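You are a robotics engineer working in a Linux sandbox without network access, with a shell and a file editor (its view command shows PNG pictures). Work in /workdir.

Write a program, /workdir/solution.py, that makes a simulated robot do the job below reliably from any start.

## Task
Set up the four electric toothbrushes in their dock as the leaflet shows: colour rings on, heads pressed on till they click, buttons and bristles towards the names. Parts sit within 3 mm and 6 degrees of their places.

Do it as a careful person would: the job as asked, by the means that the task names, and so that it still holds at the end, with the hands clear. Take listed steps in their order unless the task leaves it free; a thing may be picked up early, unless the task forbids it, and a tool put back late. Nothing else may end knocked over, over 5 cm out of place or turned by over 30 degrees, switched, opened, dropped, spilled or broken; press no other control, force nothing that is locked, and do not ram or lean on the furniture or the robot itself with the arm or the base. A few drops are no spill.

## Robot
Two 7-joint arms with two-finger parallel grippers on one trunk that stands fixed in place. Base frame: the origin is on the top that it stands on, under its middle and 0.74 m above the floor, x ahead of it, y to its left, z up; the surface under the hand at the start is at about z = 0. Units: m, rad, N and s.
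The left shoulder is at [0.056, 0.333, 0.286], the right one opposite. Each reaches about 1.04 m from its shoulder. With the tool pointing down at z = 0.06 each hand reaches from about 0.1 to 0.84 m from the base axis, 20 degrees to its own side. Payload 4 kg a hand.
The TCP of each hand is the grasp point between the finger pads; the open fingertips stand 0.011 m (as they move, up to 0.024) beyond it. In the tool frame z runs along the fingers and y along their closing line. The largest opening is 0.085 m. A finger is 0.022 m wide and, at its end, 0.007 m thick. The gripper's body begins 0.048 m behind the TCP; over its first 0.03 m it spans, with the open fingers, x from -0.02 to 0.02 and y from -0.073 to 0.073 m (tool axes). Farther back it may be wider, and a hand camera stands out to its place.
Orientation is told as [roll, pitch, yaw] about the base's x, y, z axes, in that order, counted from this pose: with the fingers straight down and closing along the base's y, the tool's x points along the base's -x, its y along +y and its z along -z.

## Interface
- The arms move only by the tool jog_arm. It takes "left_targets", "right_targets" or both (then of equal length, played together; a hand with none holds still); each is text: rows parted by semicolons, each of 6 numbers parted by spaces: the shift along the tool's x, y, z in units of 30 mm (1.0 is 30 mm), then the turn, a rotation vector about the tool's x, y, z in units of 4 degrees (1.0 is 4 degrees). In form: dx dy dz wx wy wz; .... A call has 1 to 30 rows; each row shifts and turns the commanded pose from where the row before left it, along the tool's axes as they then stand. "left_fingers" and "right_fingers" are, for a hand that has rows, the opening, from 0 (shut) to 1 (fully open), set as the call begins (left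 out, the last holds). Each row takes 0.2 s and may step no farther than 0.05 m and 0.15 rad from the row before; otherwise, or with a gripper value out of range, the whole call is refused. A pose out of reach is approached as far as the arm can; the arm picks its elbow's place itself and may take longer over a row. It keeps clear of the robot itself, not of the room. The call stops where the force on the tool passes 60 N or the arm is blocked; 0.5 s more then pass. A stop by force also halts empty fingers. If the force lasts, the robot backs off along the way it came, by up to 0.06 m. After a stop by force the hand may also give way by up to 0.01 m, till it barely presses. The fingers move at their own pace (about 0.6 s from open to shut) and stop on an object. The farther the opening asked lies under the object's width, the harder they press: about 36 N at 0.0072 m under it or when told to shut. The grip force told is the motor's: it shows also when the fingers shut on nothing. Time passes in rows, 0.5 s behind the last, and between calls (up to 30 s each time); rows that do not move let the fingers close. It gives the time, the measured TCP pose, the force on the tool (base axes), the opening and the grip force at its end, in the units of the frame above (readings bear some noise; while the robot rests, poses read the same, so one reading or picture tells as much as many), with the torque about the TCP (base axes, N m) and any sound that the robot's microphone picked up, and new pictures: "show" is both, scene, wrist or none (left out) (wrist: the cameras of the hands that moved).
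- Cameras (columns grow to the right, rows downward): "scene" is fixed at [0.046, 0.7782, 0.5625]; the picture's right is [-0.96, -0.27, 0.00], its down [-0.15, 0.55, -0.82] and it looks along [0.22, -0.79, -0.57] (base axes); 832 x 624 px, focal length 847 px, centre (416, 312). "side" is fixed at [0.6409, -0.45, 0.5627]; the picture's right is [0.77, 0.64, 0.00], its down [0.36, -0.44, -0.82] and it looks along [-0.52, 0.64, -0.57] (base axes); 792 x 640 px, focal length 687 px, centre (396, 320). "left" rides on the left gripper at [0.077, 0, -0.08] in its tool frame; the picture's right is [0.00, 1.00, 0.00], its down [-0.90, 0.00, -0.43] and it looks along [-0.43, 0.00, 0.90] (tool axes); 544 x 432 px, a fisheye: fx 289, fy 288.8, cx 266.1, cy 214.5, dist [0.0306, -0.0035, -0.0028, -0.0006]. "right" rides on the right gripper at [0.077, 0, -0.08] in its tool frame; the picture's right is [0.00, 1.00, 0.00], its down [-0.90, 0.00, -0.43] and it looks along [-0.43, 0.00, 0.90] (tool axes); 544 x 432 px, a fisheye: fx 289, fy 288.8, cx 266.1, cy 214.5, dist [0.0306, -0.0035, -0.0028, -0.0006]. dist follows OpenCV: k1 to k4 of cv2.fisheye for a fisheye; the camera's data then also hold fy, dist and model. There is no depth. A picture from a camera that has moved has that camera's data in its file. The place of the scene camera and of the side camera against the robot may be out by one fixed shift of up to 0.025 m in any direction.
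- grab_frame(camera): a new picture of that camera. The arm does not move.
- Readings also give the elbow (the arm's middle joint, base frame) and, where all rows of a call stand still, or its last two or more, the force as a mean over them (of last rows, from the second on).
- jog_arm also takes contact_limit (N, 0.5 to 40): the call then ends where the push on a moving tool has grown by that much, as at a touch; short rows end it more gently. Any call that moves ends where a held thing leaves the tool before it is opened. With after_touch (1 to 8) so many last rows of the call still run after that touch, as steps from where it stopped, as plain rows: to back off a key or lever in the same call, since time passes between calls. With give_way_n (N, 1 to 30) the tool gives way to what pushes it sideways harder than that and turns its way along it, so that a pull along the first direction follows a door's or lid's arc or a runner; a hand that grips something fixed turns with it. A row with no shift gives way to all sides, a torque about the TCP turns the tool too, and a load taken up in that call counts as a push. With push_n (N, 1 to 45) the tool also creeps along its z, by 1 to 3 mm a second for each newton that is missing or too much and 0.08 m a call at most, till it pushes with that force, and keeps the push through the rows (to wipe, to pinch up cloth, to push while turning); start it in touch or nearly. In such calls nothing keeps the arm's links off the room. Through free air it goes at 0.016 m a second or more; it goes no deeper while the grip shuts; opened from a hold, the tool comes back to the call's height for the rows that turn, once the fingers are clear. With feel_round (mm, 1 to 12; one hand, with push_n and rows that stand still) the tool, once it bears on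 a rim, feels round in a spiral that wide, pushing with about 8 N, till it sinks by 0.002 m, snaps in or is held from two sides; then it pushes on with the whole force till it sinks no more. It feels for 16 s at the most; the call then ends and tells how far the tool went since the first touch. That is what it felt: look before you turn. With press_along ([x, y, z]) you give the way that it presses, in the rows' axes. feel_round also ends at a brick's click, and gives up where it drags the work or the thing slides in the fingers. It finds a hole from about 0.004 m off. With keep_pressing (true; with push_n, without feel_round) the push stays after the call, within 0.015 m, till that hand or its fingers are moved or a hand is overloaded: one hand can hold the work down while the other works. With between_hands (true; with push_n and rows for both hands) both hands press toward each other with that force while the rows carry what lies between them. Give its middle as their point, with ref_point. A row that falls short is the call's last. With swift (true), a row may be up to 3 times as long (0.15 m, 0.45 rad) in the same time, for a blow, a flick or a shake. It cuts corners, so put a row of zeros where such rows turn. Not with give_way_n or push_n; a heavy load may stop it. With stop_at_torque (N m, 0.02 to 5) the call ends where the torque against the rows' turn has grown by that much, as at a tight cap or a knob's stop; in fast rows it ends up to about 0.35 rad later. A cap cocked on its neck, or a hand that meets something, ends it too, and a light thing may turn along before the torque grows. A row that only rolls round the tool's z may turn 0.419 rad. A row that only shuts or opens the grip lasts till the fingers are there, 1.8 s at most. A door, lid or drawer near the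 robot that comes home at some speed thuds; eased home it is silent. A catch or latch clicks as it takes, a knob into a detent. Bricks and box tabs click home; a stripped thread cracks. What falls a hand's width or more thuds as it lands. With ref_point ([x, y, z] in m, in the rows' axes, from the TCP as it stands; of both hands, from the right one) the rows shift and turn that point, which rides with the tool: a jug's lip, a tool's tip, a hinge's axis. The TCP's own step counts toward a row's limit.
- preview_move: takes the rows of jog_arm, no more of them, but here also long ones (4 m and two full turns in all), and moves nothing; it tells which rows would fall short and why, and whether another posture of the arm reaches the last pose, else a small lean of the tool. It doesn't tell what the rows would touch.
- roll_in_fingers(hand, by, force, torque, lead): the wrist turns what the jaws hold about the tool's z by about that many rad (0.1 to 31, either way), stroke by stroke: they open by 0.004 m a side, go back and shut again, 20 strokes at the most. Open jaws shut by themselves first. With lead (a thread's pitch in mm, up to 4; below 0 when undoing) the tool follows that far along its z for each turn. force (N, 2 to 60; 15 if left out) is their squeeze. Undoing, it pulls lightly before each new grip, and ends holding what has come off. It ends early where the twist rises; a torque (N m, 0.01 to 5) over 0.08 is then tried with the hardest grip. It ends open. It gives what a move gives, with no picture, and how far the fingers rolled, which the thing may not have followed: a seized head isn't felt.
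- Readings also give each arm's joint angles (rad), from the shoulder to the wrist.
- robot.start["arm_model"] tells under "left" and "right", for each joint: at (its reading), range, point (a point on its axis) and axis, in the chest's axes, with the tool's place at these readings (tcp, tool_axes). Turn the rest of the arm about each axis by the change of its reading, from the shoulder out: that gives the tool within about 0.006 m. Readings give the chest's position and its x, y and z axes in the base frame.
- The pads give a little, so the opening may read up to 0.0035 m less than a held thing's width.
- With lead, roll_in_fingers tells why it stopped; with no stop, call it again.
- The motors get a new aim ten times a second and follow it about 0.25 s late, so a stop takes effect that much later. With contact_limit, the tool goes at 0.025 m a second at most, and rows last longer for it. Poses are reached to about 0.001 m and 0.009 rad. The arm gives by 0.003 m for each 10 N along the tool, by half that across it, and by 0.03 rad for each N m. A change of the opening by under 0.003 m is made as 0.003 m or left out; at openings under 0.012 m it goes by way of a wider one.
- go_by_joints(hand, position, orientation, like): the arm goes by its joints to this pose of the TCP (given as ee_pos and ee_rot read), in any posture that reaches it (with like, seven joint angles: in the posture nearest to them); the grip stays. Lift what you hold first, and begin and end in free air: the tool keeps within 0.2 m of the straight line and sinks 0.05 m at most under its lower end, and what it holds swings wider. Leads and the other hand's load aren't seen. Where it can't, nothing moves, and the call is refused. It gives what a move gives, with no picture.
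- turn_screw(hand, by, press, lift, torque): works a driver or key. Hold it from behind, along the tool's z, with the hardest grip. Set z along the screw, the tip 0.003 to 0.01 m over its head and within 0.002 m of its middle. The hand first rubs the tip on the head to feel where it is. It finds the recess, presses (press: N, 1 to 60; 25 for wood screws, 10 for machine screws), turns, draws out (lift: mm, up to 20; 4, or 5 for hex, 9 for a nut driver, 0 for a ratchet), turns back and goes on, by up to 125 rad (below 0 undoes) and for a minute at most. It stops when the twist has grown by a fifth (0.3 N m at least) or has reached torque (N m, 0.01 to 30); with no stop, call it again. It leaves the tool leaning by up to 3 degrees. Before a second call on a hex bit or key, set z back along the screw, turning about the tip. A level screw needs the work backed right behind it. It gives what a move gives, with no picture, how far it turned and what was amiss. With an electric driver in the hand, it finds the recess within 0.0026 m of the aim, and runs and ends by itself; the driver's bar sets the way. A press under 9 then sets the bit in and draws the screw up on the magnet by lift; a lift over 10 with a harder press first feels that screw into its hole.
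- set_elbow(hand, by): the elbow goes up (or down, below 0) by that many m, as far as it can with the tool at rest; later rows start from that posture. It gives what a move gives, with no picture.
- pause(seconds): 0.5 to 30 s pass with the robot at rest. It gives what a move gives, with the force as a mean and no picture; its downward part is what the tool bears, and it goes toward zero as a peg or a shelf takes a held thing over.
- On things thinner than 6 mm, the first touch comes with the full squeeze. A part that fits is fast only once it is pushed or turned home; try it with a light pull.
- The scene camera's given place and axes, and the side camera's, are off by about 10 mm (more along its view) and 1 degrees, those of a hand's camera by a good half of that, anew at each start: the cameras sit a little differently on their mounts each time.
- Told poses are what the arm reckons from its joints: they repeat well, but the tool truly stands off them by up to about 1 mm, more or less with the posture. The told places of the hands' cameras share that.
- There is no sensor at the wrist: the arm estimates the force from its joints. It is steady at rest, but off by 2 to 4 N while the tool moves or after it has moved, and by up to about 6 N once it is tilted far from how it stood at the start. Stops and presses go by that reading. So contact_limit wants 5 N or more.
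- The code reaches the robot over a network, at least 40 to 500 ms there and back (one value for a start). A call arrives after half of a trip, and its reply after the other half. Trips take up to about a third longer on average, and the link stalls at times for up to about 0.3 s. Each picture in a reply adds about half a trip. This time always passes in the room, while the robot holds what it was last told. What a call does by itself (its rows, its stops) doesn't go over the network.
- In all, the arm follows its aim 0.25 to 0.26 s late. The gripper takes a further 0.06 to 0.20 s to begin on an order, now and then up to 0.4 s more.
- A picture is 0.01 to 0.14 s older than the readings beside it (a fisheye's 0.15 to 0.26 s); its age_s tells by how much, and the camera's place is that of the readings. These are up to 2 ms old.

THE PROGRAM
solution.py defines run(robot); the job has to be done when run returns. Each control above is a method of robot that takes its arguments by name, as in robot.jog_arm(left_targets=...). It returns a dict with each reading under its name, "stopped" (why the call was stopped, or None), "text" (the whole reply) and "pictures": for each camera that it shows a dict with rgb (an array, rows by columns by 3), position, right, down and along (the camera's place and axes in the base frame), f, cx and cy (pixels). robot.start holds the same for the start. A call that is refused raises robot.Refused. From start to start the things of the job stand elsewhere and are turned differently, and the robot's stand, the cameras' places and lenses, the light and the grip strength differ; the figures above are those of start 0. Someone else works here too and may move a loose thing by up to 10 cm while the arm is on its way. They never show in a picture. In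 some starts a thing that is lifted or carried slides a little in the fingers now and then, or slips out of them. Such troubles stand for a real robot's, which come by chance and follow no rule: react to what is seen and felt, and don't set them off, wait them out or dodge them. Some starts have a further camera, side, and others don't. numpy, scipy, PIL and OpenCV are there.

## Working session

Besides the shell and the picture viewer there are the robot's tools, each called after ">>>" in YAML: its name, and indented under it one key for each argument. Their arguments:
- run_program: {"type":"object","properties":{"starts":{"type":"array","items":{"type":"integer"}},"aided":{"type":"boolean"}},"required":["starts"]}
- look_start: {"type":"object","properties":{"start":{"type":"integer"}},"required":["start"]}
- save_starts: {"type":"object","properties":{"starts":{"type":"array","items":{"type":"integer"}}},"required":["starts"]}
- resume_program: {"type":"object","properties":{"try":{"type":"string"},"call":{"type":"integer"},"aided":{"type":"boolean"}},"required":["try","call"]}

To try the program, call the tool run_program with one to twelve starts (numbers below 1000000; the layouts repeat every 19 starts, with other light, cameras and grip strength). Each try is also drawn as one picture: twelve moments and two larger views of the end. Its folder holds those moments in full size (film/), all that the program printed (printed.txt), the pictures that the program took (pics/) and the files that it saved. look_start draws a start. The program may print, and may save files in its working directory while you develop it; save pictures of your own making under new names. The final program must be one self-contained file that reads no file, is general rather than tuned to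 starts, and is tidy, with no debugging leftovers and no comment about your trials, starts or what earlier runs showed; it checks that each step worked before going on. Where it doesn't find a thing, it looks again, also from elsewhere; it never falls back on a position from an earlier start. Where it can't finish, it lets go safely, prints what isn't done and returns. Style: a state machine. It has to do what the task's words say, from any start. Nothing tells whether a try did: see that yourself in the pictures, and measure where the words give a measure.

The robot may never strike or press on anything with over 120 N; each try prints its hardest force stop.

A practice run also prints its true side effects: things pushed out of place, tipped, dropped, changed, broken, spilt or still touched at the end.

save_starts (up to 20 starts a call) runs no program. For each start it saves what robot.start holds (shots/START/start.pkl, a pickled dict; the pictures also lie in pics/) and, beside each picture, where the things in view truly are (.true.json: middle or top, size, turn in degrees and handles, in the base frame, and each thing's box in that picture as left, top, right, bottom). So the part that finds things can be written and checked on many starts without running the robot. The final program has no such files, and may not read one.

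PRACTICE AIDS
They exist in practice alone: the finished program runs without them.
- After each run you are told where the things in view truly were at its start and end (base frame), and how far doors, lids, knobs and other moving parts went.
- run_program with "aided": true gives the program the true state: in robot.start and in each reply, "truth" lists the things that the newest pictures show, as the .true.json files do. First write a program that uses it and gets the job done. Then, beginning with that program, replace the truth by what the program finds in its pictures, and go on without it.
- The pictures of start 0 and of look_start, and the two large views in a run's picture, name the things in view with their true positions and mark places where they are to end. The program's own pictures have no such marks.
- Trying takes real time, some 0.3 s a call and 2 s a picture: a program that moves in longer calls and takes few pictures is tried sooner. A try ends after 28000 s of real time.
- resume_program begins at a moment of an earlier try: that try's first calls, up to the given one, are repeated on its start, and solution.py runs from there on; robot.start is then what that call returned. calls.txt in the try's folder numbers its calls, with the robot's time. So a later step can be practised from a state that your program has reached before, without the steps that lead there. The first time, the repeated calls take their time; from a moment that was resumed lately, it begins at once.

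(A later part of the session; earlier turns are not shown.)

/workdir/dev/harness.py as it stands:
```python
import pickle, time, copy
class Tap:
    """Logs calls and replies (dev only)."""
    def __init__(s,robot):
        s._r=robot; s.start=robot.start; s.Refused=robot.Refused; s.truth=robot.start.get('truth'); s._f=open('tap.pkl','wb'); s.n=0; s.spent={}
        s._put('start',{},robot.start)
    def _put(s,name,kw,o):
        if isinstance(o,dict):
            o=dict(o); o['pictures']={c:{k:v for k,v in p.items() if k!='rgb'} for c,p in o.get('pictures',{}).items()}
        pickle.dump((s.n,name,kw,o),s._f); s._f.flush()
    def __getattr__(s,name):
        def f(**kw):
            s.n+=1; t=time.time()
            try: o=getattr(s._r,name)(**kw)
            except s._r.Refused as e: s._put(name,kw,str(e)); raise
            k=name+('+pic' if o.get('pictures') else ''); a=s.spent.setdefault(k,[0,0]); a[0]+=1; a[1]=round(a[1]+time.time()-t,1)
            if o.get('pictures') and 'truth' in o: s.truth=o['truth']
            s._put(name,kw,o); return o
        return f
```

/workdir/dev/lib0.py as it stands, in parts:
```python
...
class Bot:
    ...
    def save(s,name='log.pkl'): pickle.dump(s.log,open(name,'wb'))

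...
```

```bash
cd /workdir; sed -n 330,640p src/h_scene.py
```

```text
        if self._gone(holder_outline, self.holder, views):
            holder = find_holder(views, self.cover(), self.dock)
            if holder and length(holder[0] - self.holder[0]) < 0.15:
                self.holder = holder

    def _gone(self, outline, pose, views):
        fit = Fit(outline, pose, views, FLAT, 3, self.cover())
        return fit.support < 0.35 and fit.shown > 30

    def observe(self, view):
        """Marks the parts as lost that the picture should show but does not; tells whether all are there."""
        missing = [part for part in self.parts if not part.lost and part is not self.held and self._absent(part, view)]
        for part in missing:
            part.lost = True
        return not missing

    def _colours(self, part, view):
        """How well the colours at the part's place match its own, from 0 to 1; NaN where that is not in plain view."""
        cover = self.cover(part, self.parts[part.slot]) if self.seated(part) else self.cover(part)
        positions = part.pose[0] + grid([-0.003, 0, 0.003], [-0.003, 0, 0.003], [0])
        total, shown = part.resemblance([view], positions, part.pose[1], part.upright, cover, alone=False)
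        return (total / shown).max() if shown.min() > 0.7 else math.nan

    def _absent(self, part, view):
        """Whether the part's place is in plain view without its colours; glare may bleach those, so edges count too.

        A handle is there if its ring or its head is.
        """
        if length(part.pose[0] - view.place) > 0.45:
            return False
        if isinstance(part, Handle) and self.seated(part):
            if any(self.seated(top) and self._colours(top, view) > 0.4 for top in self.parts[part.slot + 4::4]):
                return False
            if self._askew(part, view):
                return True
        faded = self._colours(part, view) < 0.12
        return faded and (isinstance(part, Ring) or self.fit(part, [view], 0.006).support < 0.5)

    def _askew(self, handle, view):
        """Whether a handle that is taken to stand plumb in its socket is seen to lean in it."""
        def fit(lean):
            spread = (0.001,) * 3 + (0.003 + length(lean) / 4,) * 2 + (1e-4,)
            return Fit(handle_outline, (handle.pose[0], turn(lean) @ handle.pose[1]), [view], spread, 5, cover)

        cover = Space(self.cover(*self.parts[handle.slot::4]), self.columns())
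        plumb = fit(0 * UP)
        if plumb.support > 0.45 or plumb.shown < 60:
            return False
        best = max(map(fit, LEANS), key=lambda each: each.strength)
        return best.support > 0.45 and best.strength > 1.5 * plumb.strength and best.pose[1][2, 2] < 0.995

    # ---- goals

    def whim(self, shape):
        """Random costs that grow with the setbacks since the last progress, so that no failed plan is kept to."""
        return min(self.setbacks, 3) * RANDOM.uniform(size=shape)

    def goal(self, part):
        """Where the part belongs: rings and heads go by their handle as it stands."""
        socket = compose(self.dock, (SOCKETS[part.slot], np.eye(3)))
        if not part.seat:
            return socket
        handle = self.parts[part.slot].pose or socket
        top = handle[0] + part.seat * handle[1][:, 2]
        return np.append(top[:2], socket[0][2] + part.seat), socket[1]

    def seated(self, part):
        if part.lost or not part.plumb:
            return False
        miss = part.pose[0] - self.goal(part)[0]
        return length(miss[:2]) < 0.009 and abs(miss[2]) < part.snug

    def riders(self, part):
        """The parts that sit on a handle, wherever it is."""
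        tops = [top for top in self.parts[part.slot + 4::4] if not (part.seat or top.lost)]
        return [top for top in tops if from_segment(top.pose[0], *part.capsules(part.pose)[-1][:2]) < 0.009]

    def twist(self, part):
        return abs(wrap(yaw_of(part.pose[1]) - yaw_of(self.dock[1]))) if part.twists.any() else 0.0

    def done(self, part):
        if not self.seated(part):
            return False
        if isinstance(part, Handle):
            square = not part.worth_a_look and part.yaw_doubt < 1 and self.twist(part) < math.radians(3.5)
            return square or self.seated(self.parts[4 + part.slot]) and not part.moved_laden
        return isinstance(part, Ring) or part.home

    def undone(self):
        return [part for part in self.parts if not self.done(part)]

    def due(self):
        """The parts whose turn it is: all handles first, then all rings, then all heads.

        A part that has been tried too often is left out, and so is what would go on top of it.
        """
        undone = self.undone()
        left = [top for part in undone if part.tries >= MOST_TRIES for top in self.parts[self.parts.index(part)::4]]
        open_ = [part for part in undone if part not in left]
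        return [part for part in open_ if type(part) is type(open_[0])]

    def blocked(self, part):
        """Whether another part is in the way down to the part's goal."""
        others = self.others(*self.parts[part.slot::4])
        column = self.goal(part)[0] + on_axis(*np.arange(0.005, 0.2, 0.005))
        return bool(others.capsules) and others.distance(column).min() < part.radius

    def strays(self):
        """The parts that are on the dock but not in their seats."""
        return [part for part in self.parts if not (part.lost or self.seated(part)) and part.pose[0][2] < SHOULDER / 2
                and self.ground(np.array(part.capsules(part.pose)[0][:2])).max() >= DOCK_TOP]

    def free_spot(self):
        """A clear place on the table, handy for both arms."""
        spots = CELLS[self.table][::5]
        clear = Space(self.columns(), self.room, self.slabs(), self.others()).distance(spots + 0.05 * UP)
        cost = length(spots - WORKPLACE) - 5 * np.minimum(clear, 0.12) + 0.03 * self.whim(len(spots))
        return spots[cost.argmin()], np.eye(3)

    def blind(self, tools, target, *but):
        """Whether the camera of a hand at each of the tool poses fails to see the target."""
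        eyes, axes = compose(tools, (CAMERA_PLACE, CAMERA_AXES))
        across, down, ahead = np.moveaxis(apply(inverse(axes), target - eyes), -1, 0)
        hidden = Space(self.columns(), self.others(*but)).hides(target, eyes.reshape(-1, 3)).reshape(down.shape)
        return hidden | (np.abs(down + 0.1 * ahead) > 0.7 * ahead) | (np.abs(across) > ahead)


# ---------------------------------------------------------------- planning

class Station:
    """Tool poses at which a hand is to work: for each its cost, its way up, and the posture at the top of that.

    The way up is plumb, or else along one of the slants.
    """

    def __init__(self, hand, poses, wanted, foot, space, spheres, slants=()):
        self.cost, self.lift = np.full(wanted.shape, np.inf), np.zeros(wanted.shape + (3,))
        self.top = np.zeros(wanted.shape + (7,))
        rises = {max(CRUISE - foot, LEAST_RISE): 0}
        rises.setdefault(LEAST_RISE, 2)
        for rise, extra in rises.items():
            for way in (UP, *slants):
                open_ = np.argwhere(wanted & (self.cost > extra + 3))
                cost, top = hand.chain.stations(*(each[tuple(open_.T)] for each in poses), rise * way, space, spheres)
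                cost += extra + 0.5 * (way is not UP)
                better = cost < self.cost[tuple(open_.T)]
                index = tuple(open_[better].T)
                self.cost[index], self.top[index], self.lift[index] = cost[better], top[better], rise * way


class Reach:
    """The ways for a hand to come down on a part; a grip is the tool's pose in the part's frame."""

    leeway = 0.0

    def __init__(self, scene, hand, part, opening, grips, costs):
        self.hand, self.part, self.opening, self.grips = hand, part, opening, grips
        self.origin, self.lying = part.pose, not part.upright
        self.tools, self.spheres = compose(part.pose, grips), hand_spheres(opening, self.leeway)
        overhung = part.middle[2] < 0.02 and camera_mast().distance(part.middle + 0.06 * UP) < 0.05
        self.station = Station(hand, self.tools, np.isfinite(costs), part.pose[0][2], scene.obstacles(hand, part),
                               self.spheres, WAYS_UP[1:] if overhung else ())
        self.costs = costs + self.station.cost + 2 * scene.blind(raised(self.tools, 0.05), part.middle, part)
        self.costs += hand.resting + scene.whim(costs.shape)

    def adopt(self, costs):
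        """Decides on the cheapest of the grips."""
        best = np.unravel_index(costs.argmin(), costs.shape)
        self.cost, self.grip = costs[best], (self.grips[0][best], self.grips[1][best])
        self.top, self.lift = self.station.top[best], self.station.lift[best]
        return best

    def pick(self, height=0.0):
        """The tool's pose at the part as it is now seen, or that high on the way up from there.

        How a lying part is rolled makes no difference, nor which way round a ring stands on its edge.
        """
        position, axes = self.part.pose
        if isinstance(self.part, Ring) and axes[:, 2] @ self.origin[1][:, 2] < 0:
            position, axes = position + RING_HEIGHT * axes[:, 2], axes @ about_y(math.pi)
        axes = axes @ about_z(-self.lying * yaw_of(self.origin[1].T @ axes))
        return compose((position + height * self.lift / self.lift[2], axes), self.grip)


class Transfer(Reach):
    """The best way for a hand to take a part and bring it to its goal, turned by one of the allowed twists.

    A lying head is only stood up on the table, from where it can be taken squarely.
    """

    def __init__(self, scene, hand, part, anyhow=False):
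        opening = part.opening if part.upright else max(part.opening, 0.032)
        super().__init__(scene, hand, part, opening, *part.grips(anyhow))
        self.aside, self.flat = self.lying and isinstance(part, Head), False
        self.goal = scene.free_spot() if self.aside else scene.goal(part)
        self.twists = np.zeros(len(YAWS)) if self.lying or part.yaw_doubt > 1 else part.twists
        self.roll = self.lying * math.atan2(part.pose[1][2, 1], part.pose[1][2, 0])
        costs = self.costs
        if anyhow:
            self.set_aside(scene)
        else:
            handle, steps = scene.parts[part.slot], np.arange(len(YAWS))
            costs = costs[:, None] + self.twists[steps - steps[:, None]][..., None]
            tools = compose(self.end(0.0), self.grips)
            wanted = np.isfinite(costs).any(0) & (self.aside or not scene.blocked(part))
            place = Station(hand, tools, wanted, self.goal[0][2], scene.obstacles(hand, part, handle), self.spheres)
            costs = (costs + place.cost + 2 * scene.blind(raised(tools, 0.03), self.goal[0], part, handle)).min(1)
        self.adopt(costs)

    def set_aside(self, scene):
        """Makes the goal a free spot, where the part is to stand or lie as it did where it was taken."""
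        self.aside, self.flat = True, self.lying
        self.goal, self.twists = scene.free_spot(), RANDOM.uniform(size=len(YAWS))

    def end(self, twist):
        """The part's pose at the goal."""
        pose = self.goal[0], self.goal[1] @ about_z(twist - self.roll)
        if not self.flat:
            return pose
        axes = self.origin[1]
        foot = -self.part.balance * axes[:, 2] * (1, 1, 0) - self.part.lowest((np.zeros(3), axes)) * UP
        return compose(pose, (foot, axes))


class Removal(Transfer):
    """The best way for a hand to take a part anyhow and set it aside."""

    def __init__(self, scene, hand, part):
        super().__init__(scene, hand, part, anyhow=True)


class Sweeping(Reach):
    """The best way for a hand to push a low part into the open, with its shut fingers just over the ground.

    The hand goes by touch, so it may pass closer to things.
    """

    leeway = 0.0025

    def __init__(self, scene, hand, part):
        space = scene.obstacles(hand, part)
        starts, strokes, worth = self._strokes(scene, part, space)
        index = RANDOM.choice(np.append(np.flatnonzero(np.isfinite(worth)), 0), 15000)
        yaw, lean, spin = RANDOM.uniform(size=(3, len(index))) * [[2 * math.pi], [1.15], [2 * math.pi]]
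        axes, strokes = tool_axes(yaw, lean) @ about_z(spin), strokes[index]
        positions = starts[index] + np.outer(np.abs(axes[:, 2, :2]) @ (0.011, 0.007), UP) - FINGERTIP * axes[..., 2]
        askew = np.abs(apply(inverse(axes), unit(strokes))[:, :2]).min(1)
        costs = worth[index] + 2.0 * lean + 2.0 * askew
        for share, solid in ((0, part.solid(part.pose)), (0, space), (1, space), (0.66, space), (0.33, space)):
            open_ = np.isfinite(costs)
            room = solid.hand_room((positions + share * strokes)[open_], axes[open_], hand_spheres(0, self.leeway))
            costs[open_] += np.where(room > 0, 0, np.inf)
        costs[np.isfinite(costs).cumsum() > 600] = np.inf
        super().__init__(scene, hand, part, 0.0, compose(undo(part.pose), (positions, axes)), costs)
        self.stroke = strokes[self.adopt(self.costs)]

    @staticmethod
    def _strokes(scene, part, space):
        """Where the fingertips may start, how they go from there, and the cost of where that leaves the part."""
        heading, far = grid(YAWS, (0.025, 0.05, 0.08)).T
        along = scene.dock[1][:, 0] if part.upright else part.pose[1][:, 2]
        ways = about_z(heading + math.atan2(along[1], along[0]))[..., 0]
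        behind = np.arange(0.015, 0.14, 0.003)
        clear = part.solid(part.pose).distance(part.middle - behind[:, None, None] * ways) > 0.018
        starts = part.middle - behind[clear.argmax(0), None] * ways
        starts[:, 2] = scene.ground(starts) + 0.004
        body, shifts = part.spheres(part.pose), np.linspace(0, far, 9)[..., None] * ways
        gaps = Space(space, scene.columns()).distance(body[:, :3] + shifts[..., None, :]) - body[:, 3] + 0.004
        ends = part.middle + shifts[-1]
        free = (gaps > np.minimum(gaps[0], 0) - 0.003).all((0, 2)) & scene.table[cell_of(ends)]
        free &= gaps[-1].min(1) > np.minimum(gaps[0].min(1), 0.03) - 0.002
        free &= (starts[:, 2] < part.middle[2] + 0.002) & (part.span < 0.02 or not part.upright)
        cost = 2 * np.exp(-gaps[-1].min(1) / 0.03) + 8 * np.exp(-gaps[-1] / 0.04).mean(1) + 5 * length(ends - WORKPLACE)
        cost += 0 if part.upright else np.abs(np.sin(2 * heading))
        return starts, (far + 0.008)[:, None] * ways, np.where(free, cost, np.inf)


class Vantage:
    """The best posture for a hand's camera to see a point from; merit rates the eye's places from 0 to 1."""

    def __init__(self, scene, hand, target, merit, cover):
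        self.hand = hand
        yaw, away, height, pitch = grid(YAWS, (0.11, 0.17, 0.23, 0.38), (0.33, 0.38, 0.46), (-0.3, 0, 0.3)).T
        axes = tool_axes(yaw, pitch)
        eyes = target * (1, 1, 0) - away[:, None] * about_z(yaw)[..., 0] + height[:, None] * UP
        cost, postures = hand.chain.stations(eyes - axes @ CAMERA_PLACE, axes, 0 * UP, scene.obstacles(hand),
                                             hand_spheres(OPEN))
        askew = length(unit(target - eyes) - axes @ CAMERA_AXES[:, 2])
        cost += 8 * height + 4 * (away > 0.3) + 2 * (eyes[:, 0] < 0.05) + 6 * askew ** 2 - 7 * merit(eyes)
        cost += 8 * Space(cover, scene.columns()).hides(target, eyes)
        cost += 0.1 * np.abs(postures - hand.joints).sum(1) + hand.resting + 0.5 * scene.whim(cost.shape)
        self.cost, self.posture = cost.min(), postures[cost.argmin()]


class Tamping:
    """The best way for a hand to push on the top of a head with its shut fingers."""

    def __init__(self, scene, hand, head):
        self.hand, self.part = hand, head
        yaw, pitch = grid(YAWS, STEEP_PITCHES[:5] / 1.5).T
        axes = tool_axes(yaw, pitch)
        grips = HEAD_LENGTH * UP - FINGERTIP * axes[..., 2], axes
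        station = Station(hand, compose(scene.goal(head), grips), np.full(len(yaw), True), CRUISE,
                          scene.obstacles(hand, head), hand_spheres(0))
        cost = station.cost + 8 * np.abs(pitch) + hand.resting + scene.whim(pitch.shape)
        best = cost.argmin()
        self.cost, self.top, self.grip = cost[best], station.top[best], (grips[0][best], axes[best])
```

```bash
cd /workdir; cat src/g_parts.py
```

```text
# ---------------------------------------------------------------- the parts

YAWS = np.radians(np.arange(0, 360, 15))
STEEP_PITCHES = np.radians([0, -15, 15, -30, 30, -45, 45, -60, 60])
FLAT_PITCHES = np.radians([-45, 45, -55, 55, -65, 65, -75, 75, -90, 90])
CROSS_PITCHES = np.concatenate([STEEP_PITCHES + math.pi / 2, STEEP_PITCHES - math.pi / 2])


def probe_table(*groups):
    """Probes as colours and rows of point, offset across the line of sight, and weight (below 0: not that colour)."""
    rows = [(colour, [*point, aside, weight]) for colour, points, offsets, weight in groups
            for point in points for aside in offsets]
    return np.array([colour for colour, _ in rows]), np.array([row for _, row in rows])


def on_axis(*heights):
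    return np.outer(heights, UP)


class Part:
    """One of the things to be put in place; pose is where it was last seen.

    Each kind of part tells:
      bulk                  capsules along its axis (from, to, radius)
      span, balance         its length, and the height of its centre of mass
      hold, lying_holds     the heights at which it is taken when it stands and when it lies
      width, opening, bite  its width there, how far the fingers open for it, and how deep their pads bite
      play                  how far it may swing in the fingers, about each of its axes
      seat                  the height of its seat over the socket's floor
      entry, snug           how far above the seat it can still be stuck, and how far above it is surely in
      perches               the heights above the seat at which it may come to rest
      twists                the cost of each of the YAWS as a twist in the seat
      rolls                 the turns about its axis that look different
      odds                  the odds that it stands on the table, stands on the dock or the holder, and lies
      outline, probes       its edges, and its colours as it stands and as it lies
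    """

    rolls = perches = (0.0,)
    yaw_doubt, roll_doubt, worth_a_look = 0.0, 1e-4, False

    def __init__(self, slot):
        self.slot = slot
        self.pose = None
        self.lost, self.missed = True, False
        self.tries = 0
        self.doubted = []

    def settle(self, pose):
        """Notes the part at a new place."""
        self.pose, self.lost = pose, False
        self.views = []

    def doubt(self):
        """Notes that the part was not borne out where it seemed to be."""
        self.doubted.append(self.middle)
        self.lost = True

    def gripped(self):
        """Notes that the fingers have shut on the part."""

    def released(self, pose):
        self.pose = pose

    def looseness(self, narrowing):
        """How far the part may have slid down (the likeliest first) and how far it may have swung about each axis,
        in fingers that have closed by that much since they took it."""
        return (0.0, 0.0025, 0.005, 0.008), self.play

    @property
    def radius(self):
        return self.bulk[0][2]

    @property
    def middle(self):
        return self.pose[0] + self.balance * self.pose[1][:, 2]

    @property
    def upright(self):
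        return self.pose[1][2, 2] > 0.9

    @property
    def plumb(self):
        return self.pose[1][2, 2] > math.cos(math.radians(4))

    def capsules(self, pose):
        return [(pose[0] + low * pose[1][:, 2], pose[0] + high * pose[1][:, 2], radius)
                for low, high, radius in self.bulk]

    def lowest(self, pose):
        return min(min(start[2], end[2]) - radius for start, end, radius in self.capsules(pose))

    def solid(self, pose):
        space = Space()
        for capsule in self.capsules(pose):
            space.add_capsule(*capsule)
        return space

    def spheres(self, pose):
        return np.array([[*centre, radius + 0.004] for start, end, radius in self.capsules(pose)
                         for centre in np.linspace(start, end, 2 + int(length(end - start) / 0.015))])

    def resemblance(self, views, positions, axes, upright, cover=None, alone=True):
        """How much the pictures look as if the part were at each pose, and how much of it they show, summed.

        With alone, the same shade of its colour beside the pose counts against it.
        """
        colours, table = self.probes if upright else self.lying_probes
        points = positions[:, None] + table[:, :3] @ inverse(axes)
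        inside, outside = np.maximum(table[:, 4], 0), np.maximum(-table[:, 4], 0) * alone
        total, shown = np.zeros((2, len(positions)))
        for view in views:
            probes = points + table[:, 3:4] * unit(np.cross(points - view.place, axes[..., None, :, 2]))
            seen, tints, like = view.sees(probes), view.tints(probes), np.zeros(probes.shape[:2])
            seen &= (colours == "white") | ~view.bleached(probes)
            if cover:
                seen &= ~cover.hides(view.place, probes.reshape(-1, 3)).reshape(seen.shape)
            score = 1.0
            for colour in set(colours):
                mine = colours == colour
                like[:, mine] = likeness(tints[:, mine], colour)
                score = score * ((like * seen) @ (inside * mine)) / (seen @ (inside * mine) + 1e-6)
            spill = (like * seen) @ outside / np.maximum(seen @ outside, 1)
            if not upright:
                shade = (like * seen * tints[..., 2]) @ inside / ((like * seen) @ inside + 1e-6)
                same = like * ramp(0.2 - np.abs(tints[..., 2] - shade[:, None]), 0.2)
                same = np.where(view.shows(view.project(probes), 1), same * (0.5 + 0.5 * seen), 1)
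                spill = 1.6 * same @ outside / max(outside.sum(), 1)
            share = seen @ inside / inside.sum()
            total += share * score * np.maximum(1 - spill, 0)
            shown += share
        return total, shown

    def likelihood(self, views, pose):
        """How much of a find is left, from 0 to 1, after a look for details that the probes leave out."""
        return 1.0

    def merit(self, fit):
        """How well the edges and the colours bear out a fit of the part."""
        views = [edges.view for edges in fit.edges]
        colours = [self.resemblance(views, fit.pose[0][None], fit.pose[1], upright)[0] for upright in (True, False)]
        return fit.strength * math.sqrt(fit.support) * (1 + np.sum(colours) / len(views))

    def grips(self, anyhow):
        """The tool's poses in the part's frame, in rows by yaw, and the cost of each.

        With anyhow, they need not be fit for bringing a lying part upright.
        """
        up = self.pose[1][2]
        if self.upright:
            choices = YAWS, STEEP_PITCHES, [self.hold]
        elif anyhow:
            holds = self.balance + max(0.8 * self.balance - 0.004, 0) * np.array([0, -0.5, 0.5, -1, 1])
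            choices = YAWS + math.atan2(up[1], up[0]), CROSS_PITCHES, holds
        else:
            choices = YAWS + math.atan2(up[1], up[0]), FLAT_PITCHES, self.lying_holds
        yaw, pitch, hold = grid(*choices).T.reshape(3, len(YAWS), -1)
        axes = tool_axes(yaw, pitch)
        ahead, aside, down = np.moveaxis(up @ axes, -1, 0)
        spare = (self.hold if self.upright else self.radius) - 0.002
        share = np.minimum(spare / (0.011 * np.abs(ahead) + self.bite * np.abs(down) + 1e-9), 1)
        pad = np.stack([-0.011 * (1 - share) * np.sign(ahead.round(1)), 0 * share, 0.0235 - self.bite * share], -1)
        position = hold[..., None] * UP - apply(axes, pad)
        body = hand_spheres(self.opening)
        body = body[body[:, 2] < -0.05]
        centres = position[..., None, :] + body[:, :3] @ inverse(axes)
        clear = self.solid((np.zeros(3), np.eye(3))).distance(centres) > body[:, 3]
        usable = (np.abs(aside) < 0.2) & (down < -0.45) & clear.all(-1)
        slant = np.arccos(np.clip(-down, -1, 1)) if anyhow else np.abs(pitch)
        return (position, axes), np.where(usable, 2.0 * slant + (hold != hold[0, 0]), np.inf)


class Handle(Part):
    bulk = ((0.0135, 0.115, 0.0135), (0.115, 0.138, 0.0105), (0.138, 0.167, 0.004))
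    span, balance, odds = SHAFT_TOP, 0.069, (1, 0.5, 1)
    hold, width, bite, opening = 0.111, 0.0256, 0.0065, 0.042
    lying_holds, play = (0.111, 0.058, 0.015), (0.008, 0.035, 0)
    seat, entry, snug = 0.0, RIM_TOP - DOCK_TOP, 0.010
    twists = np.where(YAWS == 0, 0, 6 + np.abs(wrap(YAWS)))
    outline = staticmethod(handle_outline)

    def __init__(self, slot):
        super().__init__(slot)
        colour = BRUSHES[slot][0]
        self.name = colour + " handle"
        self.telltale = PANEL_STEPS[colour]
        self.moved_laden = False
        self.probes = probe_table((colour, on_axis(0.118, 0.130, 0.105, 0.022, 0.010), [0], 1),
                                  (colour, on_axis(0.045, 0.080), [-0.009, 0.009], 0.5),
                                  (colour, on_axis(0.020, 0.060, 0.110), [-0.021, 0.021], -1))
        self.lying_probes = probe_table((colour, on_axis(0.022, 0.116, 0.012, 0.126), [-0.004, 0.004], 1),
                                        (colour, on_axis(0.045, 0.069, 0.093), [-0.009, 0.009], 0.5),
                                        (colour, on_axis(0.020, 0.053, 0.085, 0.118), [-0.023, 0.023], -1),
                                        (colour, on_axis(-0.014, 0.152), [-0.008, 0.008], -1))

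    def settle(self, pose):
        super().settle(pose)
        self.yaw_doubt = math.inf
        self.votes = np.zeros(len(YAWS))
        self.looks = 0

    def released(self, pose):
        """Its front is to be checked again where it now stands."""
        self.pose, self.looks = pose, 0
        self.yaw_doubt += 0.08
        self.votes *= min(1, 4 / max(self.votes.max(), 1))

    def looseness(self, narrowing):
        """The fingers close further as the handle's taper slides down between them."""
        if narrowing < 0.0002:
            return (0.0,), self.play
        likeliest = np.interp(narrowing, (0.0007, 0.0012, 0.003), (0.0, 0.018, 0.025))
        return sorted(np.arange(0, 0.032, 0.003), key=lambda sag: abs(sag - likeliest)), (0.04, 0.04, 0)

    @property
    def worth_a_look(self):
        return self.upright and self.yaw_doubt > math.radians(2) and self.looks < 5

    def read_front(self, view, position, cover):
        """Takes in what a picture, which shows the handle at that position, tells of the way that it faces."""
        self.votes += self._votes(view, position, cover)
        best, distance = self.votes.argmax(), length(view.place - position - BUTTON[2] * self.pose[1][:, 2])
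        if self.votes[best] < 3:
            self.yaw_doubt = math.inf
        if self.votes[best] < 3 or distance > 0.43:
            return
        if self.votes[best] > self.votes[[-1, 0, 1]].max() + 1 or math.isinf(self.yaw_doubt):
            self._spin(YAWS[best])
            self.votes, self.yaw_doubt = np.roll(self.votes, -best), 0.15
        axes = self.pose[1]
        fit = Fit(lambda eye: np.concatenate([handle_outline(eye), panel_outline(eye)]), (position, axes), [view],
                  (0.001, 0.001, 0.001, 0.003, 0.003, 0.15), 1 / distance, cover, axes)
        panel = Fit(panel_outline, fit.pose, [view], (1e-5,) * 6, 1.5, cover)
        if panel.count >= 8 and panel.support > 0.55:
            spin, doubt = fit.change[5], math.hypot(fit.doubt[5], 0.01)
            share = self.yaw_doubt ** 2 / (self.yaw_doubt ** 2 + doubt ** 2)
            self._spin(share * spin)
            self.yaw_doubt = max(doubt * math.sqrt(share), abs(spin) * min(share, 1 - share), 0.015)

    def _spin(self, angle):
        self.pose = self.pose[0], self.pose[1] @ about_z(angle)

    def _votes(self, view, position, cover):
        """For each turn of the handle, how much the picture speaks for a panel there."""
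        spokes = apply(self.pose[1] @ about_z(np.radians(np.arange(0, 360, 5))), FRONT)
        levels = np.outer([PANEL_TOP - 0.005, PANEL_TOP + 0.005], self.pose[1][:, 2])
        points = position + 0.0135 * spokes[:, None] + levels
        sight = view.place - points[:, 0]
        head_on = (unit(sight) * spokes).sum(1)
        hidden = cover.hides(view.place, points.reshape(-1, 3)).reshape(points.shape[:2]) | ~view.sees(points)
        plain = ~hidden.any(1) & (head_on > max(0.45 * head_on.max(), 0.14))
        weight = plain * np.clip(0.5 * head_on / length(sight), 0, 1) ** 2
        contrast = (view.tints(points[:, 0]) - view.tints(points[:, 1])) @ self.telltale
        return ndimage.convolve1d(weight * np.clip(4 * (contrast - 1), -1, 1), np.ones(15), mode="wrap")[::3]


class Ring(Part):
    bulk = ((0.0039, 0.0041, RING_OUTER),)
    span, balance, odds = RING_HEIGHT, RING_HEIGHT / 2, (1, 0.9, 0.7)
    hold, width, bite, opening = 0.006, 0.0164, 0.0065, 0.030
    lying_holds, play = (RING_HEIGHT / 2,), (0.008, 0.07, 0)
    seat, entry, snug = SHOULDER, SHAFT_TOP - SHOULDER, 0.004
    twists = np.zeros(len(YAWS))
    outline = staticmethod(ring_outline)

    def __init__(self, slot):
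        super().__init__(slot)
        colour = BRUSHES[slot][1]
        self.name = colour + " ring"
        self.probes = probe_table((colour, 0.0072 * circle(8) + 0.006 * UP, [0], 1),
                                  (colour, 0.018 * circle(8) + 0.004 * UP, [0], -1))
        self.lying_probes = probe_table((colour, 0.0072 * circle(8) + 0.004 * UP, [0], 1),
                                        (colour, on_axis(0.004), [-0.016, 0.016], -1),
                                        (colour, on_axis(-0.010, 0.018), [-0.004, 0.004], -1))


class Head(Part):
    bulk = ((0.007, 0.060, 0.007), (0.068, 0.070, 0.0085))
    span, balance, odds = HEAD_LENGTH, HEAD_LENGTH / 2, (0.6, 0.4, 1)
    hold, width, bite, opening = DISC_AT, 0.0132, 0.0085, 0.026
    lying_holds, play = (0.018, 0.036), (0.05, 0.04, 0.15)
    seat, entry, snug = NECK_TOP, SHAFT_TOP - NECK_TOP, 0.017
    twists = np.where(YAWS == 0, 0, np.inf)
    rolls, perches = YAWS[::2], (0.0, 0.005, 0.010, 0.015)
    outline = staticmethod(head_outline)
    probes = probe_table(("bristle", on_axis(DISC_AT + 0.001) + 0.008 * FRONT, [-0.002, 0.002], 2),
                         ("white", on_axis(DISC_AT + 0.003), [-0.002, 0.002], 1),
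                         ("white", on_axis(0.025, 0.050), [0], 0.5),
                         ("bristle", on_axis(DISC_AT) - 0.003 * FRONT, [-0.018, 0.018], -1))
    lying_probes = probe_table(("white", on_axis(0.020, 0.057, 0.011, 0.029, 0.038, 0.048), [0], 1),
                               ("white", on_axis(0.010, 0.029, 0.048, 0.067), [-0.013, 0.013], -1),
                               ("white", on_axis(-0.009, 0.086), [0], -1))

    def __init__(self, slot):
        super().__init__(slot)
        self.name = f"head of the {BRUSHES[slot][0]} brush"
        self.pressed = self.home = False

    def settle(self, pose):
        super().settle(pose)
        self.roll_doubt = 0.3

    def gripped(self):
        self.pressed = self.home = False

    def released(self, pose):
        self.pose, self.roll_doubt = pose, 0.1

    def looseness(self, narrowing):
        """The fingers close further if the head has gone up between them, so that they hold its stem."""
        sags, play = super().looseness(narrowing)
        return (*sags, *np.arange(-0.01, -0.06, -0.005)) if narrowing > 0.0005 else sags, play

    def likelihood(self, views, pose):
        """Much that is white and thin looks like a lying head, but for the bristles."""
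        tuft = compose(pose, (np.concatenate([0.005 * circle(12), 0.009 * circle(12)]) + DISC_AT * UP, np.eye(3)))[0]
        bristles = max((likeness(view.tints(tuft), "bristle") * view.sees(tuft)).max() for view in views)
        return 1.0 if self.upright else 0.45 + 0.55 * bristles

    def grips(self, anyhow):
        """A standing head is pinched by the edge of its disc, a lying one by its stem."""
        grips, cost = super().grips(anyhow)
        return grips, cost + np.where(self.upright & (np.abs(grips[1][..., 1] @ FRONT) > 0.1), np.inf, 0)
```

```bash
cd /workdir; head -5 runs/053_start1088/calls.txt | cut -c1-400; grep -n -i "stop" runs/053_start1088/calls.txt | cut -c1-200 | head -40; ls runs/053_start1088/pics | wc -l; ls runs/053_start1088/pics | head; cat dev/stub.py; cat tmp/p0.py | head -60
```

```text
1 4.0 s go_by_joints
2 8.0 s go_by_joints
3 10.4 s go_by_joints
4 11.3 s jog_arm
5 15.6 s jog_arm
824
000_left.json
000_left.png
000_right.json
000_right.png
000_scene.json
000_scene.png
000_side.json
000_side.png
005_left.json
005_left.png
import sys
sys.path.insert(0,'/workdir/dev')
from drive import drive
def run(robot): drive(robot)
"""Survey pictures of any run, offline."""
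import sys,pickle,json,glob,os,re; sys.path.insert(0,'/workdir/dev')
import numpy as np, k, cv2
from k import *
from PIL import Image
START=pickle.load(open(sorted(glob.glob('/workdir/shots/*/start.pkl'))[0],'rb'))
class R:
    start=dict(START,pictures={})
    class Refused(Exception): pass
def survey(run,first=0,count=12):
    H={s:Hand(R,s) for s in('left','right')}
    fs=sorted([f for f in glob.glob(f'/workdir/runs/{run}/pics/*.json') if re.search(r'/\d+_(left|right).json',f) and not os.path.basename(f).startswith('000')],key=lambda f:int(os.path.basename(f).split('_')[0]))[first:first+count]
    sc=Scene(list(H.values())); V=[]
    for f in fs:
        h=H[f.split('_')[-1][:-5]]; h.opening=0.0852
        v=View(dict(json.load(open(f)),rgb=np.array(Image.open(f[:-4]+'png').convert('RGB'))),h); v.file=f[:-4]+'png'
        v.arms=Space()
        for g in H.values():
            for l in g.chain.links(g.rest)[:2]: v.arms.add_capsule(*l)
        v.screen(Space(v.arms,sc.screens)); V.append(v)
    return sc,V
def top(im): return (np.clip(im,0,1)*255).astype(np.uint8)[::-1,::-1]
def pp(p): return None if p is None else (p[0][:2].round(3).tolist(),round(math.degrees(yaw_of(p[1]))))
if __name__=='__main__':
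    sc,V=survey(sys.argv[1])
    for h in sc.hands: sight_fingers([v for v in V if v.hand is h])
    print('dock',pp(find_dock(V,None,True)),'leaflet',pp(find_leaflet(V,None)),'holder',pp(find_holder(V,None)))
    print([pp(p) for p in find_slabs(V,'wood',HOLDER_HALF,HOLDER_TOP)],[pp(p) for p in find_slabs(V,'white',DOCK_HALF,DOCK_TOP)])
    ims=[v.rgb[::2,::2] for v in V]
    Image.fromarray(np.vstack([np.hstack(ims[i:i+4]) for i in (0,4,8)])).save('v1.png')
    Image.fromarray(np.hstack([top(top_view(V,c,z)[0]) for c,z in(('table',0),('wood',HOLDER_TOP),('white',DOCK_TOP))])).save('v2.png')
```

```bash
cd /workdir; cat dev/drive.py; cat dev/cfg.py; awk '{print $1,$2,$4}' runs/053_start1088/calls.txt | awk 'NR%25==0' | tr '\n' ';'; ls runs/053_start1088/pics/*.png | sed 's/.*\///' | sort -n | tr '\n' ' '
```

```text
"""Dev wrapper: logs each state and compares with the truth when aided."""
import time,pickle,os,traceback
import numpy as np, math
import k
from k import *
from harness import Tap
def tname(part):
    return {Handle:BRUSHES[part.slot][0]+' toothbrush handle',Ring:BRUSHES[part.slot][1]+' brush ring',Head:'fresh brush head'}[type(part)]
def tpose(part,truth):
    c=[t for t in truth or [] if t['name']==tname(part)]
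    if not c or part.pose is None: return None
    mid=part.pose[0]+part.pose[1][:,2]*{Handle:0.085,Ring:0.004,Head:0.0385}[type(part)]+(part.pose[1]@FRONT*0.002 if type(part) is Head else 0)
    t=min(c,key=lambda t:length(np.array(t['centre'])-mid)); return t,mid
def perr(part,truth):
    r=tpose(part,truth)
    if r is None: return '?'
    t,mid=r; d=(mid-t['centre'])*1000; a=np.degrees(wrap(yaw_of(part.pose[1])-np.radians(t['yaw'])))
    return f"({d[0]:.0f},{d[1]:.0f},{d[2]:.0f}"+('' if type(part) is Ring else f",{a:.0f}°")+(f",tilt{t['tilt']}/{np.degrees(math.acos(min(1,part.pose[1][2,2]))):.0f}" if t['tilt']>1 else '')+')'
def short(p): return '-' if p is None else type(p).__name__[:2]+str(p.slot)
class Dev(Job):
    def __init__(s,robot):
        s.tap=robot; super().__init__(robot); s.f=open('log.txt','w'); s.t0=time.time(); s.snap=open('snap.pkl','wb'); s.line=[]
        import cfg; s.drops=cfg.drops(np.random.default_rng(int(abs(robot.start['left_ee_pos'][0]+robot.start['right_ee_pos'][1])*1e4)+cfg.SEED))
        for p in s.scene.parts: p.tries=2*cfg.RESUME
    def log(s,*a): print(*a,file=s.f,flush=True)
    def see(s,pose=None):
        st=dict(dock=s.scene.dock,holder=s.scene.holder,parts=[dict(p.__dict__,probes=None,lying_probes=None,views=None) for p in s.scene.parts],held=s.scene.held and s.scene.parts.index(s.scene.held),grip=s.grip,first_grip=s.first_grip,mount={h.side:h.mount for h in s.hands},state=s.state.name,part=s.part and s.scene.parts.index(s.part))
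        try: v=super().see(pose)
        finally: pickle.dump((s.tap.n,st),s.snap); s.snap.flush()
        if s.scene.held: s.log(f'   #{s.tap.n} held {perr(s.part,s.tap.truth)} grip {(s.grip[0]*1000).round(1)}')
        return v
    def step(s,state):
        import cfg
        if state is State.CHOOSE and cfg.STOP and s.scene.dock and all(isinstance(p,Head) for p in s.scene.undone()): return State.FINISH
        s.state=state; t=time.time(); c=time.process_time(); n=s.tap.n
        if s.scene.held and state in (State.CARRY,State.INSERT) and (s.scene.parts.index(s.part),state.name) in s.drops:
            s.drops.remove((s.scene.parts.index(s.part),state.name)); s.hand.fingers(s.part.width+0.008); s.hand.fingers(0); s.log(f'#{s.tap.n} SABOTAGE {short(s.part)} before {state.name}')
        try: nx=super().step(state)
        except Trouble as e:
            s.log(f'#{n}-{s.tap.n} {state.name} {short(s.part)} TROUBLE {e}'); print(f'#{s.tap.n}',end=' '); raise
        x=''; T=s.tap.truth
        if state in (State.CHOOSE,State.CLEAR) and nx in (State.GRASP,State.SWEEP): x=f'{s.plan.hand.side} cost {s.plan.cost:.1f} pitch {np.degrees(math.acos(min(1,-(s.plan.origin[1]@s.plan.grip[1])[2,2]))):.0f}{"L"*s.plan.lying} rise {s.plan.lift[2]:.2f}{"S"*int(abs(s.plan.lift[0])>0)} aside {getattr(s.plan,"aside",None)}'
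        if state is State.SWEEP: x=f'stroke {s.plan.stroke*1000}'
        if state in (State.SURVEY,State.SEARCH,State.VERIFY): x=' '.join(short(p)+('LOST' if p.lost else perr(p,T)) for p in s.scene.parts)
        if state is State.INSPECT: x=' '.join(f'{short(p)}{perr(p,T)}d{np.degrees(p.yaw_doubt):.1f}' for p in s.scene.parts[:4] if not p.lost)
        if state is State.INSERT: x=f'gap {(compose(s.hand.pose,s.grip)[0][2]-s.plan.end(0)[0][2])*1000:.1f} F {s.hand.force}'
        if state in (State.PRESS,State.TAMP): x=f'home {s.part.home}'
        if state is State.RELEASE: x=perr(s.part,T)
        s.log(f'#{n}-{s.tap.n} {state.name} {short(s.part)} {x} [{time.time()-t:.0f}s cpu{time.process_time()-c:.1f}]')
        return nx
def drive(robot):
    np.set_printoptions(precision=1,suppress=True,linewidth=200)
    robot=Tap(robot); j=JOB[0]=Dev(robot)
    import cfg
    if cfg.NOSWEEP:
        def no(s,*a): s.cost=math.inf
        Sweeping.__init__=no
    if getattr(cfg,'HIDE',None) is not None:
        ol=j.scene.locate
        def loc(part,views,spots):
            if part is j.scene.parts[cfg.HIDE]: part.lost=True; return 0
            return ol(part,views,spots)
        j.scene.locate=loc
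    om=j.scene.measure
    def m(part,view,doubt=0.006,stays=False):
        r=om(part,view,doubt,stays)
        if not stays: j.log(f'   #{robot.n} measure {short(part)} {r} {perr(part,robot.truth)} d{np.degrees(part.yaw_doubt):.1f}')
        return r
    j.scene.measure=m
    try: j.run()
    except Exception: j.log(traceback.format_exc()); print(traceback.format_exc()[-600:])
    print(f'{time.time()-j.t0:.0f}s cpu {time.process_time():.0f} calls {robot.n}')
_gr=Head.gripped
def _gripped(p):
    import cfg
    _gr(p); j=JOB[0]; kind=getattr(cfg,'SHIFT',{}).pop(p.slot,None) if p.upright else None
    if kind=='deep':
        h=j.hand; h.fingers(0.026); h.glide(raised(h.aim,-0.037),step=0.01); h.fingers(0); j.log(f'#{j.tap.n} SABOTAGE deep {h.opening}')
    elif kind=='wide': j.first_width-=0.0005; j.log(f'#{j.tap.n} SABOTAGE wide')
Head.gripped=_gripped
JOB=[None]
SEED=0; RESUME=0; STOP=0; NOSWEEP=0; HIDE=None
SHIFT={}
def drops(rng):
    return []
def sabotage(rng):
    return [(int(4*k+rng.integers(4)),str(rng.choice(['CARRY','CARRY','CARRY','INSERT']))) for k in range(3)]
25 94.1 go_by_joints;50 207.6 go_by_joints;75 261.1 go_by_joints;100 305.1 jog_arm;125 345.9 go_by_joints;150 399.0 go_by_joints;175 438.8 go_by_joints;200 483.2 preview_move;225 532.8 jog_arm;250 569.5 jog_arm;275 612.0 jog_arm;300 648.1 jog_arm;325 685.7 jog_arm;350 722.9 jog_arm;375 846.0 go_by_joints;400 1078.2 jog_arm;425 1179.9 jog_arm;450 1478.1 jog_arm;475 1601.7 go_by_joints;500 1726.1 jog_arm;525 1822.3 go_by_joints;550 1984.9 preview_move;575 2022.1 jog_arm;600 2054.2 jog_arm;625 2161.7 go_by_joints;650 2318.4 go_by_joints;675 2502.3 go_by_joints;700 2686.2 go_by_joints;725 2756.6 jog_arm;750 2819.9 go_by_joints;775 2945.4 jog_arm;800 3053.1 jog_arm;825 3126.1 jog_arm;850 3193.7 jog_arm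;875 3335.3 go_by_joints;900 3658.0 go_by_joints;925 3697.6 jog_arm;950 3740.6 jog_arm;975 3784.1 jog_arm;1000 3826.4 jog_arm;1025 3864.3 jog_arm;1050 3907.3 jog_arm;1075 3950.7 jog_arm;1100 3993.6 jog_arm;1125 4036.7 jog_arm;1150 4079.8 jog_arm;1175 4122.7 jog_arm;1200 4160.0 jog_arm;1225 4203.6 jog_arm;000_left.png 000_right.png 000_scene.png 000_side.png 005_left.png 006_left.png 010_left.png 012_left.png 013_left.png 015_left.png 021_right.png 022_right.png 026_right.png 028_right.png 029_right.png 031_right.png 038_left.png 039_left.png 041_left.png 044_left.png 045_left.png 048_left.png 055_right.png 056_right.png 057_right.png 060_right.png 061_right.png 064_right.png 070_left.png 073_left.png 075_left.png 079_left.png 082_left.png 084_left.png 087_left.png 090_left.png 093_left.png 097_left.png 101_left.png 103_left.png 108_left.png 116_right.png 118_right.png 122_right.png 126_right.png 128_right.png 130_right.png 136_right.png 141_right.png 143_right.png 147_right.png 151_right.png 157_right.png 159_right.png 164_right.png 169_right.png 171_right.png 174_right.png 179_right.png 182_right.png 184_right.png 189_right.png 194_right.png 197_right.png 199_right.png 202_right.png 207_right.png 210_right.png 212_right.png 217_right.png 222_right.png 224_right.png 227_right.png 231_right.png 233_right.png 235_right.png 241_right.png 245_right.png 247_right.png 251_right.png 255_right.png 258_right.png 260_right.png 265_right.png 271_right.png 273_right.png 276_right.png 280_right.png 284_right.png 286_right.png 292_right.png 298_left.png 300_left.png 303_left.png 307_left.png 310_left.png 312_left.png 328_left.png 331_left.png 334_left.png 337_left.png 341_left.png 343_left.png 345_left.png 358_left.png 361_left.png 363_left.png 366_left.png 370_left.png 372_left.png 374_left.png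 392_left.png 395_left.png 397_left.png 399_left.png 402_left.png 404_left.png 406_left.png 410_left.png 413_left.png 415_left.png 419_left.png 421_left.png 427_right.png 433_left.png 436_left.png 439_left.png 441_left.png 444_left.png 446_left.png 448_left.png 451_left.png 454_left.png 457_left.png 459_left.png 461_left.png 463_left.png 465_left.png 468_left.png 471_left.png 475_left.png 478_left.png 481_left.png 484_left.png 487_left.png 490_left.png 493_left.png 496_left.png 502_left.png 504_left.png 510_left.png 515_left.png 517_left.png 522_left.png 524_left.png 526_left.png 528_left.png 532_left.png 535_left.png 538_left.png 540_left.png 543_left.png 545_left.png 551_right.png 552_right.png 554_right.png 556_right.png 557_right.png 559_right.png 563_left.png 564_left.png 566_left.png 568_left.png 569_left.png 571_left.png 577_left.png 582_left.png 584_left.png 586_left.png 588_left.png 590_left.png 592_left.png 595_left.png 597_left.png 599_left.png 602_left.png 608_right.png 610_right.png 613_right.png 617_right.png 619_right.png 622_right.png 627_right.png 631_right.png 633_right.png 636_right.png 640_right.png 644_right.png 646_right.png 650_right.png 652_right.png 656_right.png 658_right.png 664_right.png 666_right.png 668_right.png 670_right.png 674_right.png 676_right.png 678_right.png 680_right.png 682_right.png 687_left.png 691_left.png 693_left.png 695_left.png 698_left.png 700_left.png 702_left.png 707_right.png 709_right.png 711_right.png 713_right.png 715_right.png 718_right.png 721_right.png 723_right.png 726_right.png 728_right.png 730_right.png 732_right.png 736_right.png 741_left.png 743_left.png 745_left.png 747_left.png 750_left.png 754_left.png 756_left.png 759_left.png 763_left.png 766_left.png 768_left.png 773_left.png 776_left.png 778_left.png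 780_left.png 787_right.png 789_right.png 792_right.png 797_right.png 801_right.png 803_right.png 808_right.png 811_right.png 813_right.png 815_right.png 817_right.png 820_right.png 828_right.png 832_right.png 834_right.png 836_right.png 840_right.png 842_right.png 847_left.png 850_left.png 851_left.png 853_left.png 855_left.png 856_left.png 857_left.png 861_right.png 862_right.png 864_right.png 866_right.png 867_right.png 868_right.png 872_right.png 877_right.png 879_right.png 882_right.png 886_right.png 890_right.png 892_right.png 896_right.png 901_right.png 908_right.png 911_right.png 915_right.png 918_right.png 920_right.png 922_right.png 925_right.png 928_right.png 934_left.png 936_left.png 938_left.png 940_left.png 942_left.png 945_left.png 948_left.png 950_left.png 953_left.png 955_left.png 957_left.png 961_left.png 964_left.png 968_left.png 974_left.png 976_left.png 979_left.png 983_left.png 985_left.png 987_left.png 992_left.png 996_left.png 999_left.png 1001_left.png 1004_left.png 1008_left.png 1010_left.png 1012_left.png 1017_left.png 1021_left.png 1024_left.png 1026_left.png 1029_left.png 1033_left.png 1035_left.png 1037_left.png 1042_left.png 1046_left.png 1049_left.png 1051_left.png 1054_left.png 1058_left.png 1060_left.png 1062_left.png 1067_left.png 1071_left.png 1074_left.png 1076_left.png 1079_left.png 1083_left.png 1086_left.png 1088_left.png 1092_left.png 1096_left.png 1101_left.png 1105_left.png 1108_left.png 1110_left.png 1113_left.png 1117_left.png 1119_left.png 1121_left.png 1126_left.png 1130_left.png 1133_left.png 1135_left.png 1138_left.png 1142_left.png 1144_left.png 1146_left.png 1151_left.png 1155_left.png 1158_left.png 1160_left.png 1163_left.png 1167_left.png 1169_left.png 1171_left.png 1176_left.png 1180_left.png 1183_left.png 1185_left.png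 1188_left.png 1192_left.png 1194_left.png 1196_left.png 1201_left.png 1206_left.png 1209_left.png 1211_left.png 1214_left.png 1218_left.png 1220_left.png 1222_left.png 1227_left.png 1232_left.png 1235_left.png 1237_left.png 1240_left.png 1244_left.png 1246_left.png 1248_left.png 1253_left.png 1260_right.png 1262_right.png 1265_right.png 1269_right.png 1271_right.png 1273_right.png 1278_right.png 1281_right.png 1283_right.png 1286_right.png 1290_right.png 1292_right.png 1294_right.png 1313_right.png 
```

```bash
cd /workdir/tmp; cat > sheet.py <<'E'
import sys,glob,os,re
from PIL import Image, ImageDraw
run,a,b=sys.argv[1],int(sys.argv[2]),int(sys.argv[3]); cols=int(sys.argv[4]) if len(sys.argv)>4 else 6; step=int(sys.argv[5]) if len(sys.argv)>5 else 1
fs=sorted([f for f in glob.glob(f'/workdir/runs/{run}/pics/*.png') if a<=int(os.path.basename(f).split('_')[0])<=b],key=lambda f:int(os.path.basename(f).split('_')[0]))[::step]
w=1632//cols; h=w*432//544
S=Image.new('RGB',(w*cols,h*((len(fs)+cols-1)//cols)))
for i,f in enumerate(fs):
    im=Image.open(f).convert('RGB').resize((w,h),Image.LANCZOS); d=ImageDraw.Draw(im); d.rectangle((0,0,60,12),fill='black'); d.text((2,0),os.path.basename(f)[:-4],fill='yellow'); S.paste(im,(i%cols*w,i//cols*h))
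S.save('sheet.png'); print(len(fs),S.size)
E
python sheet.py 053_start1088 298 465
```

```text
47 (1632, 1728)
```

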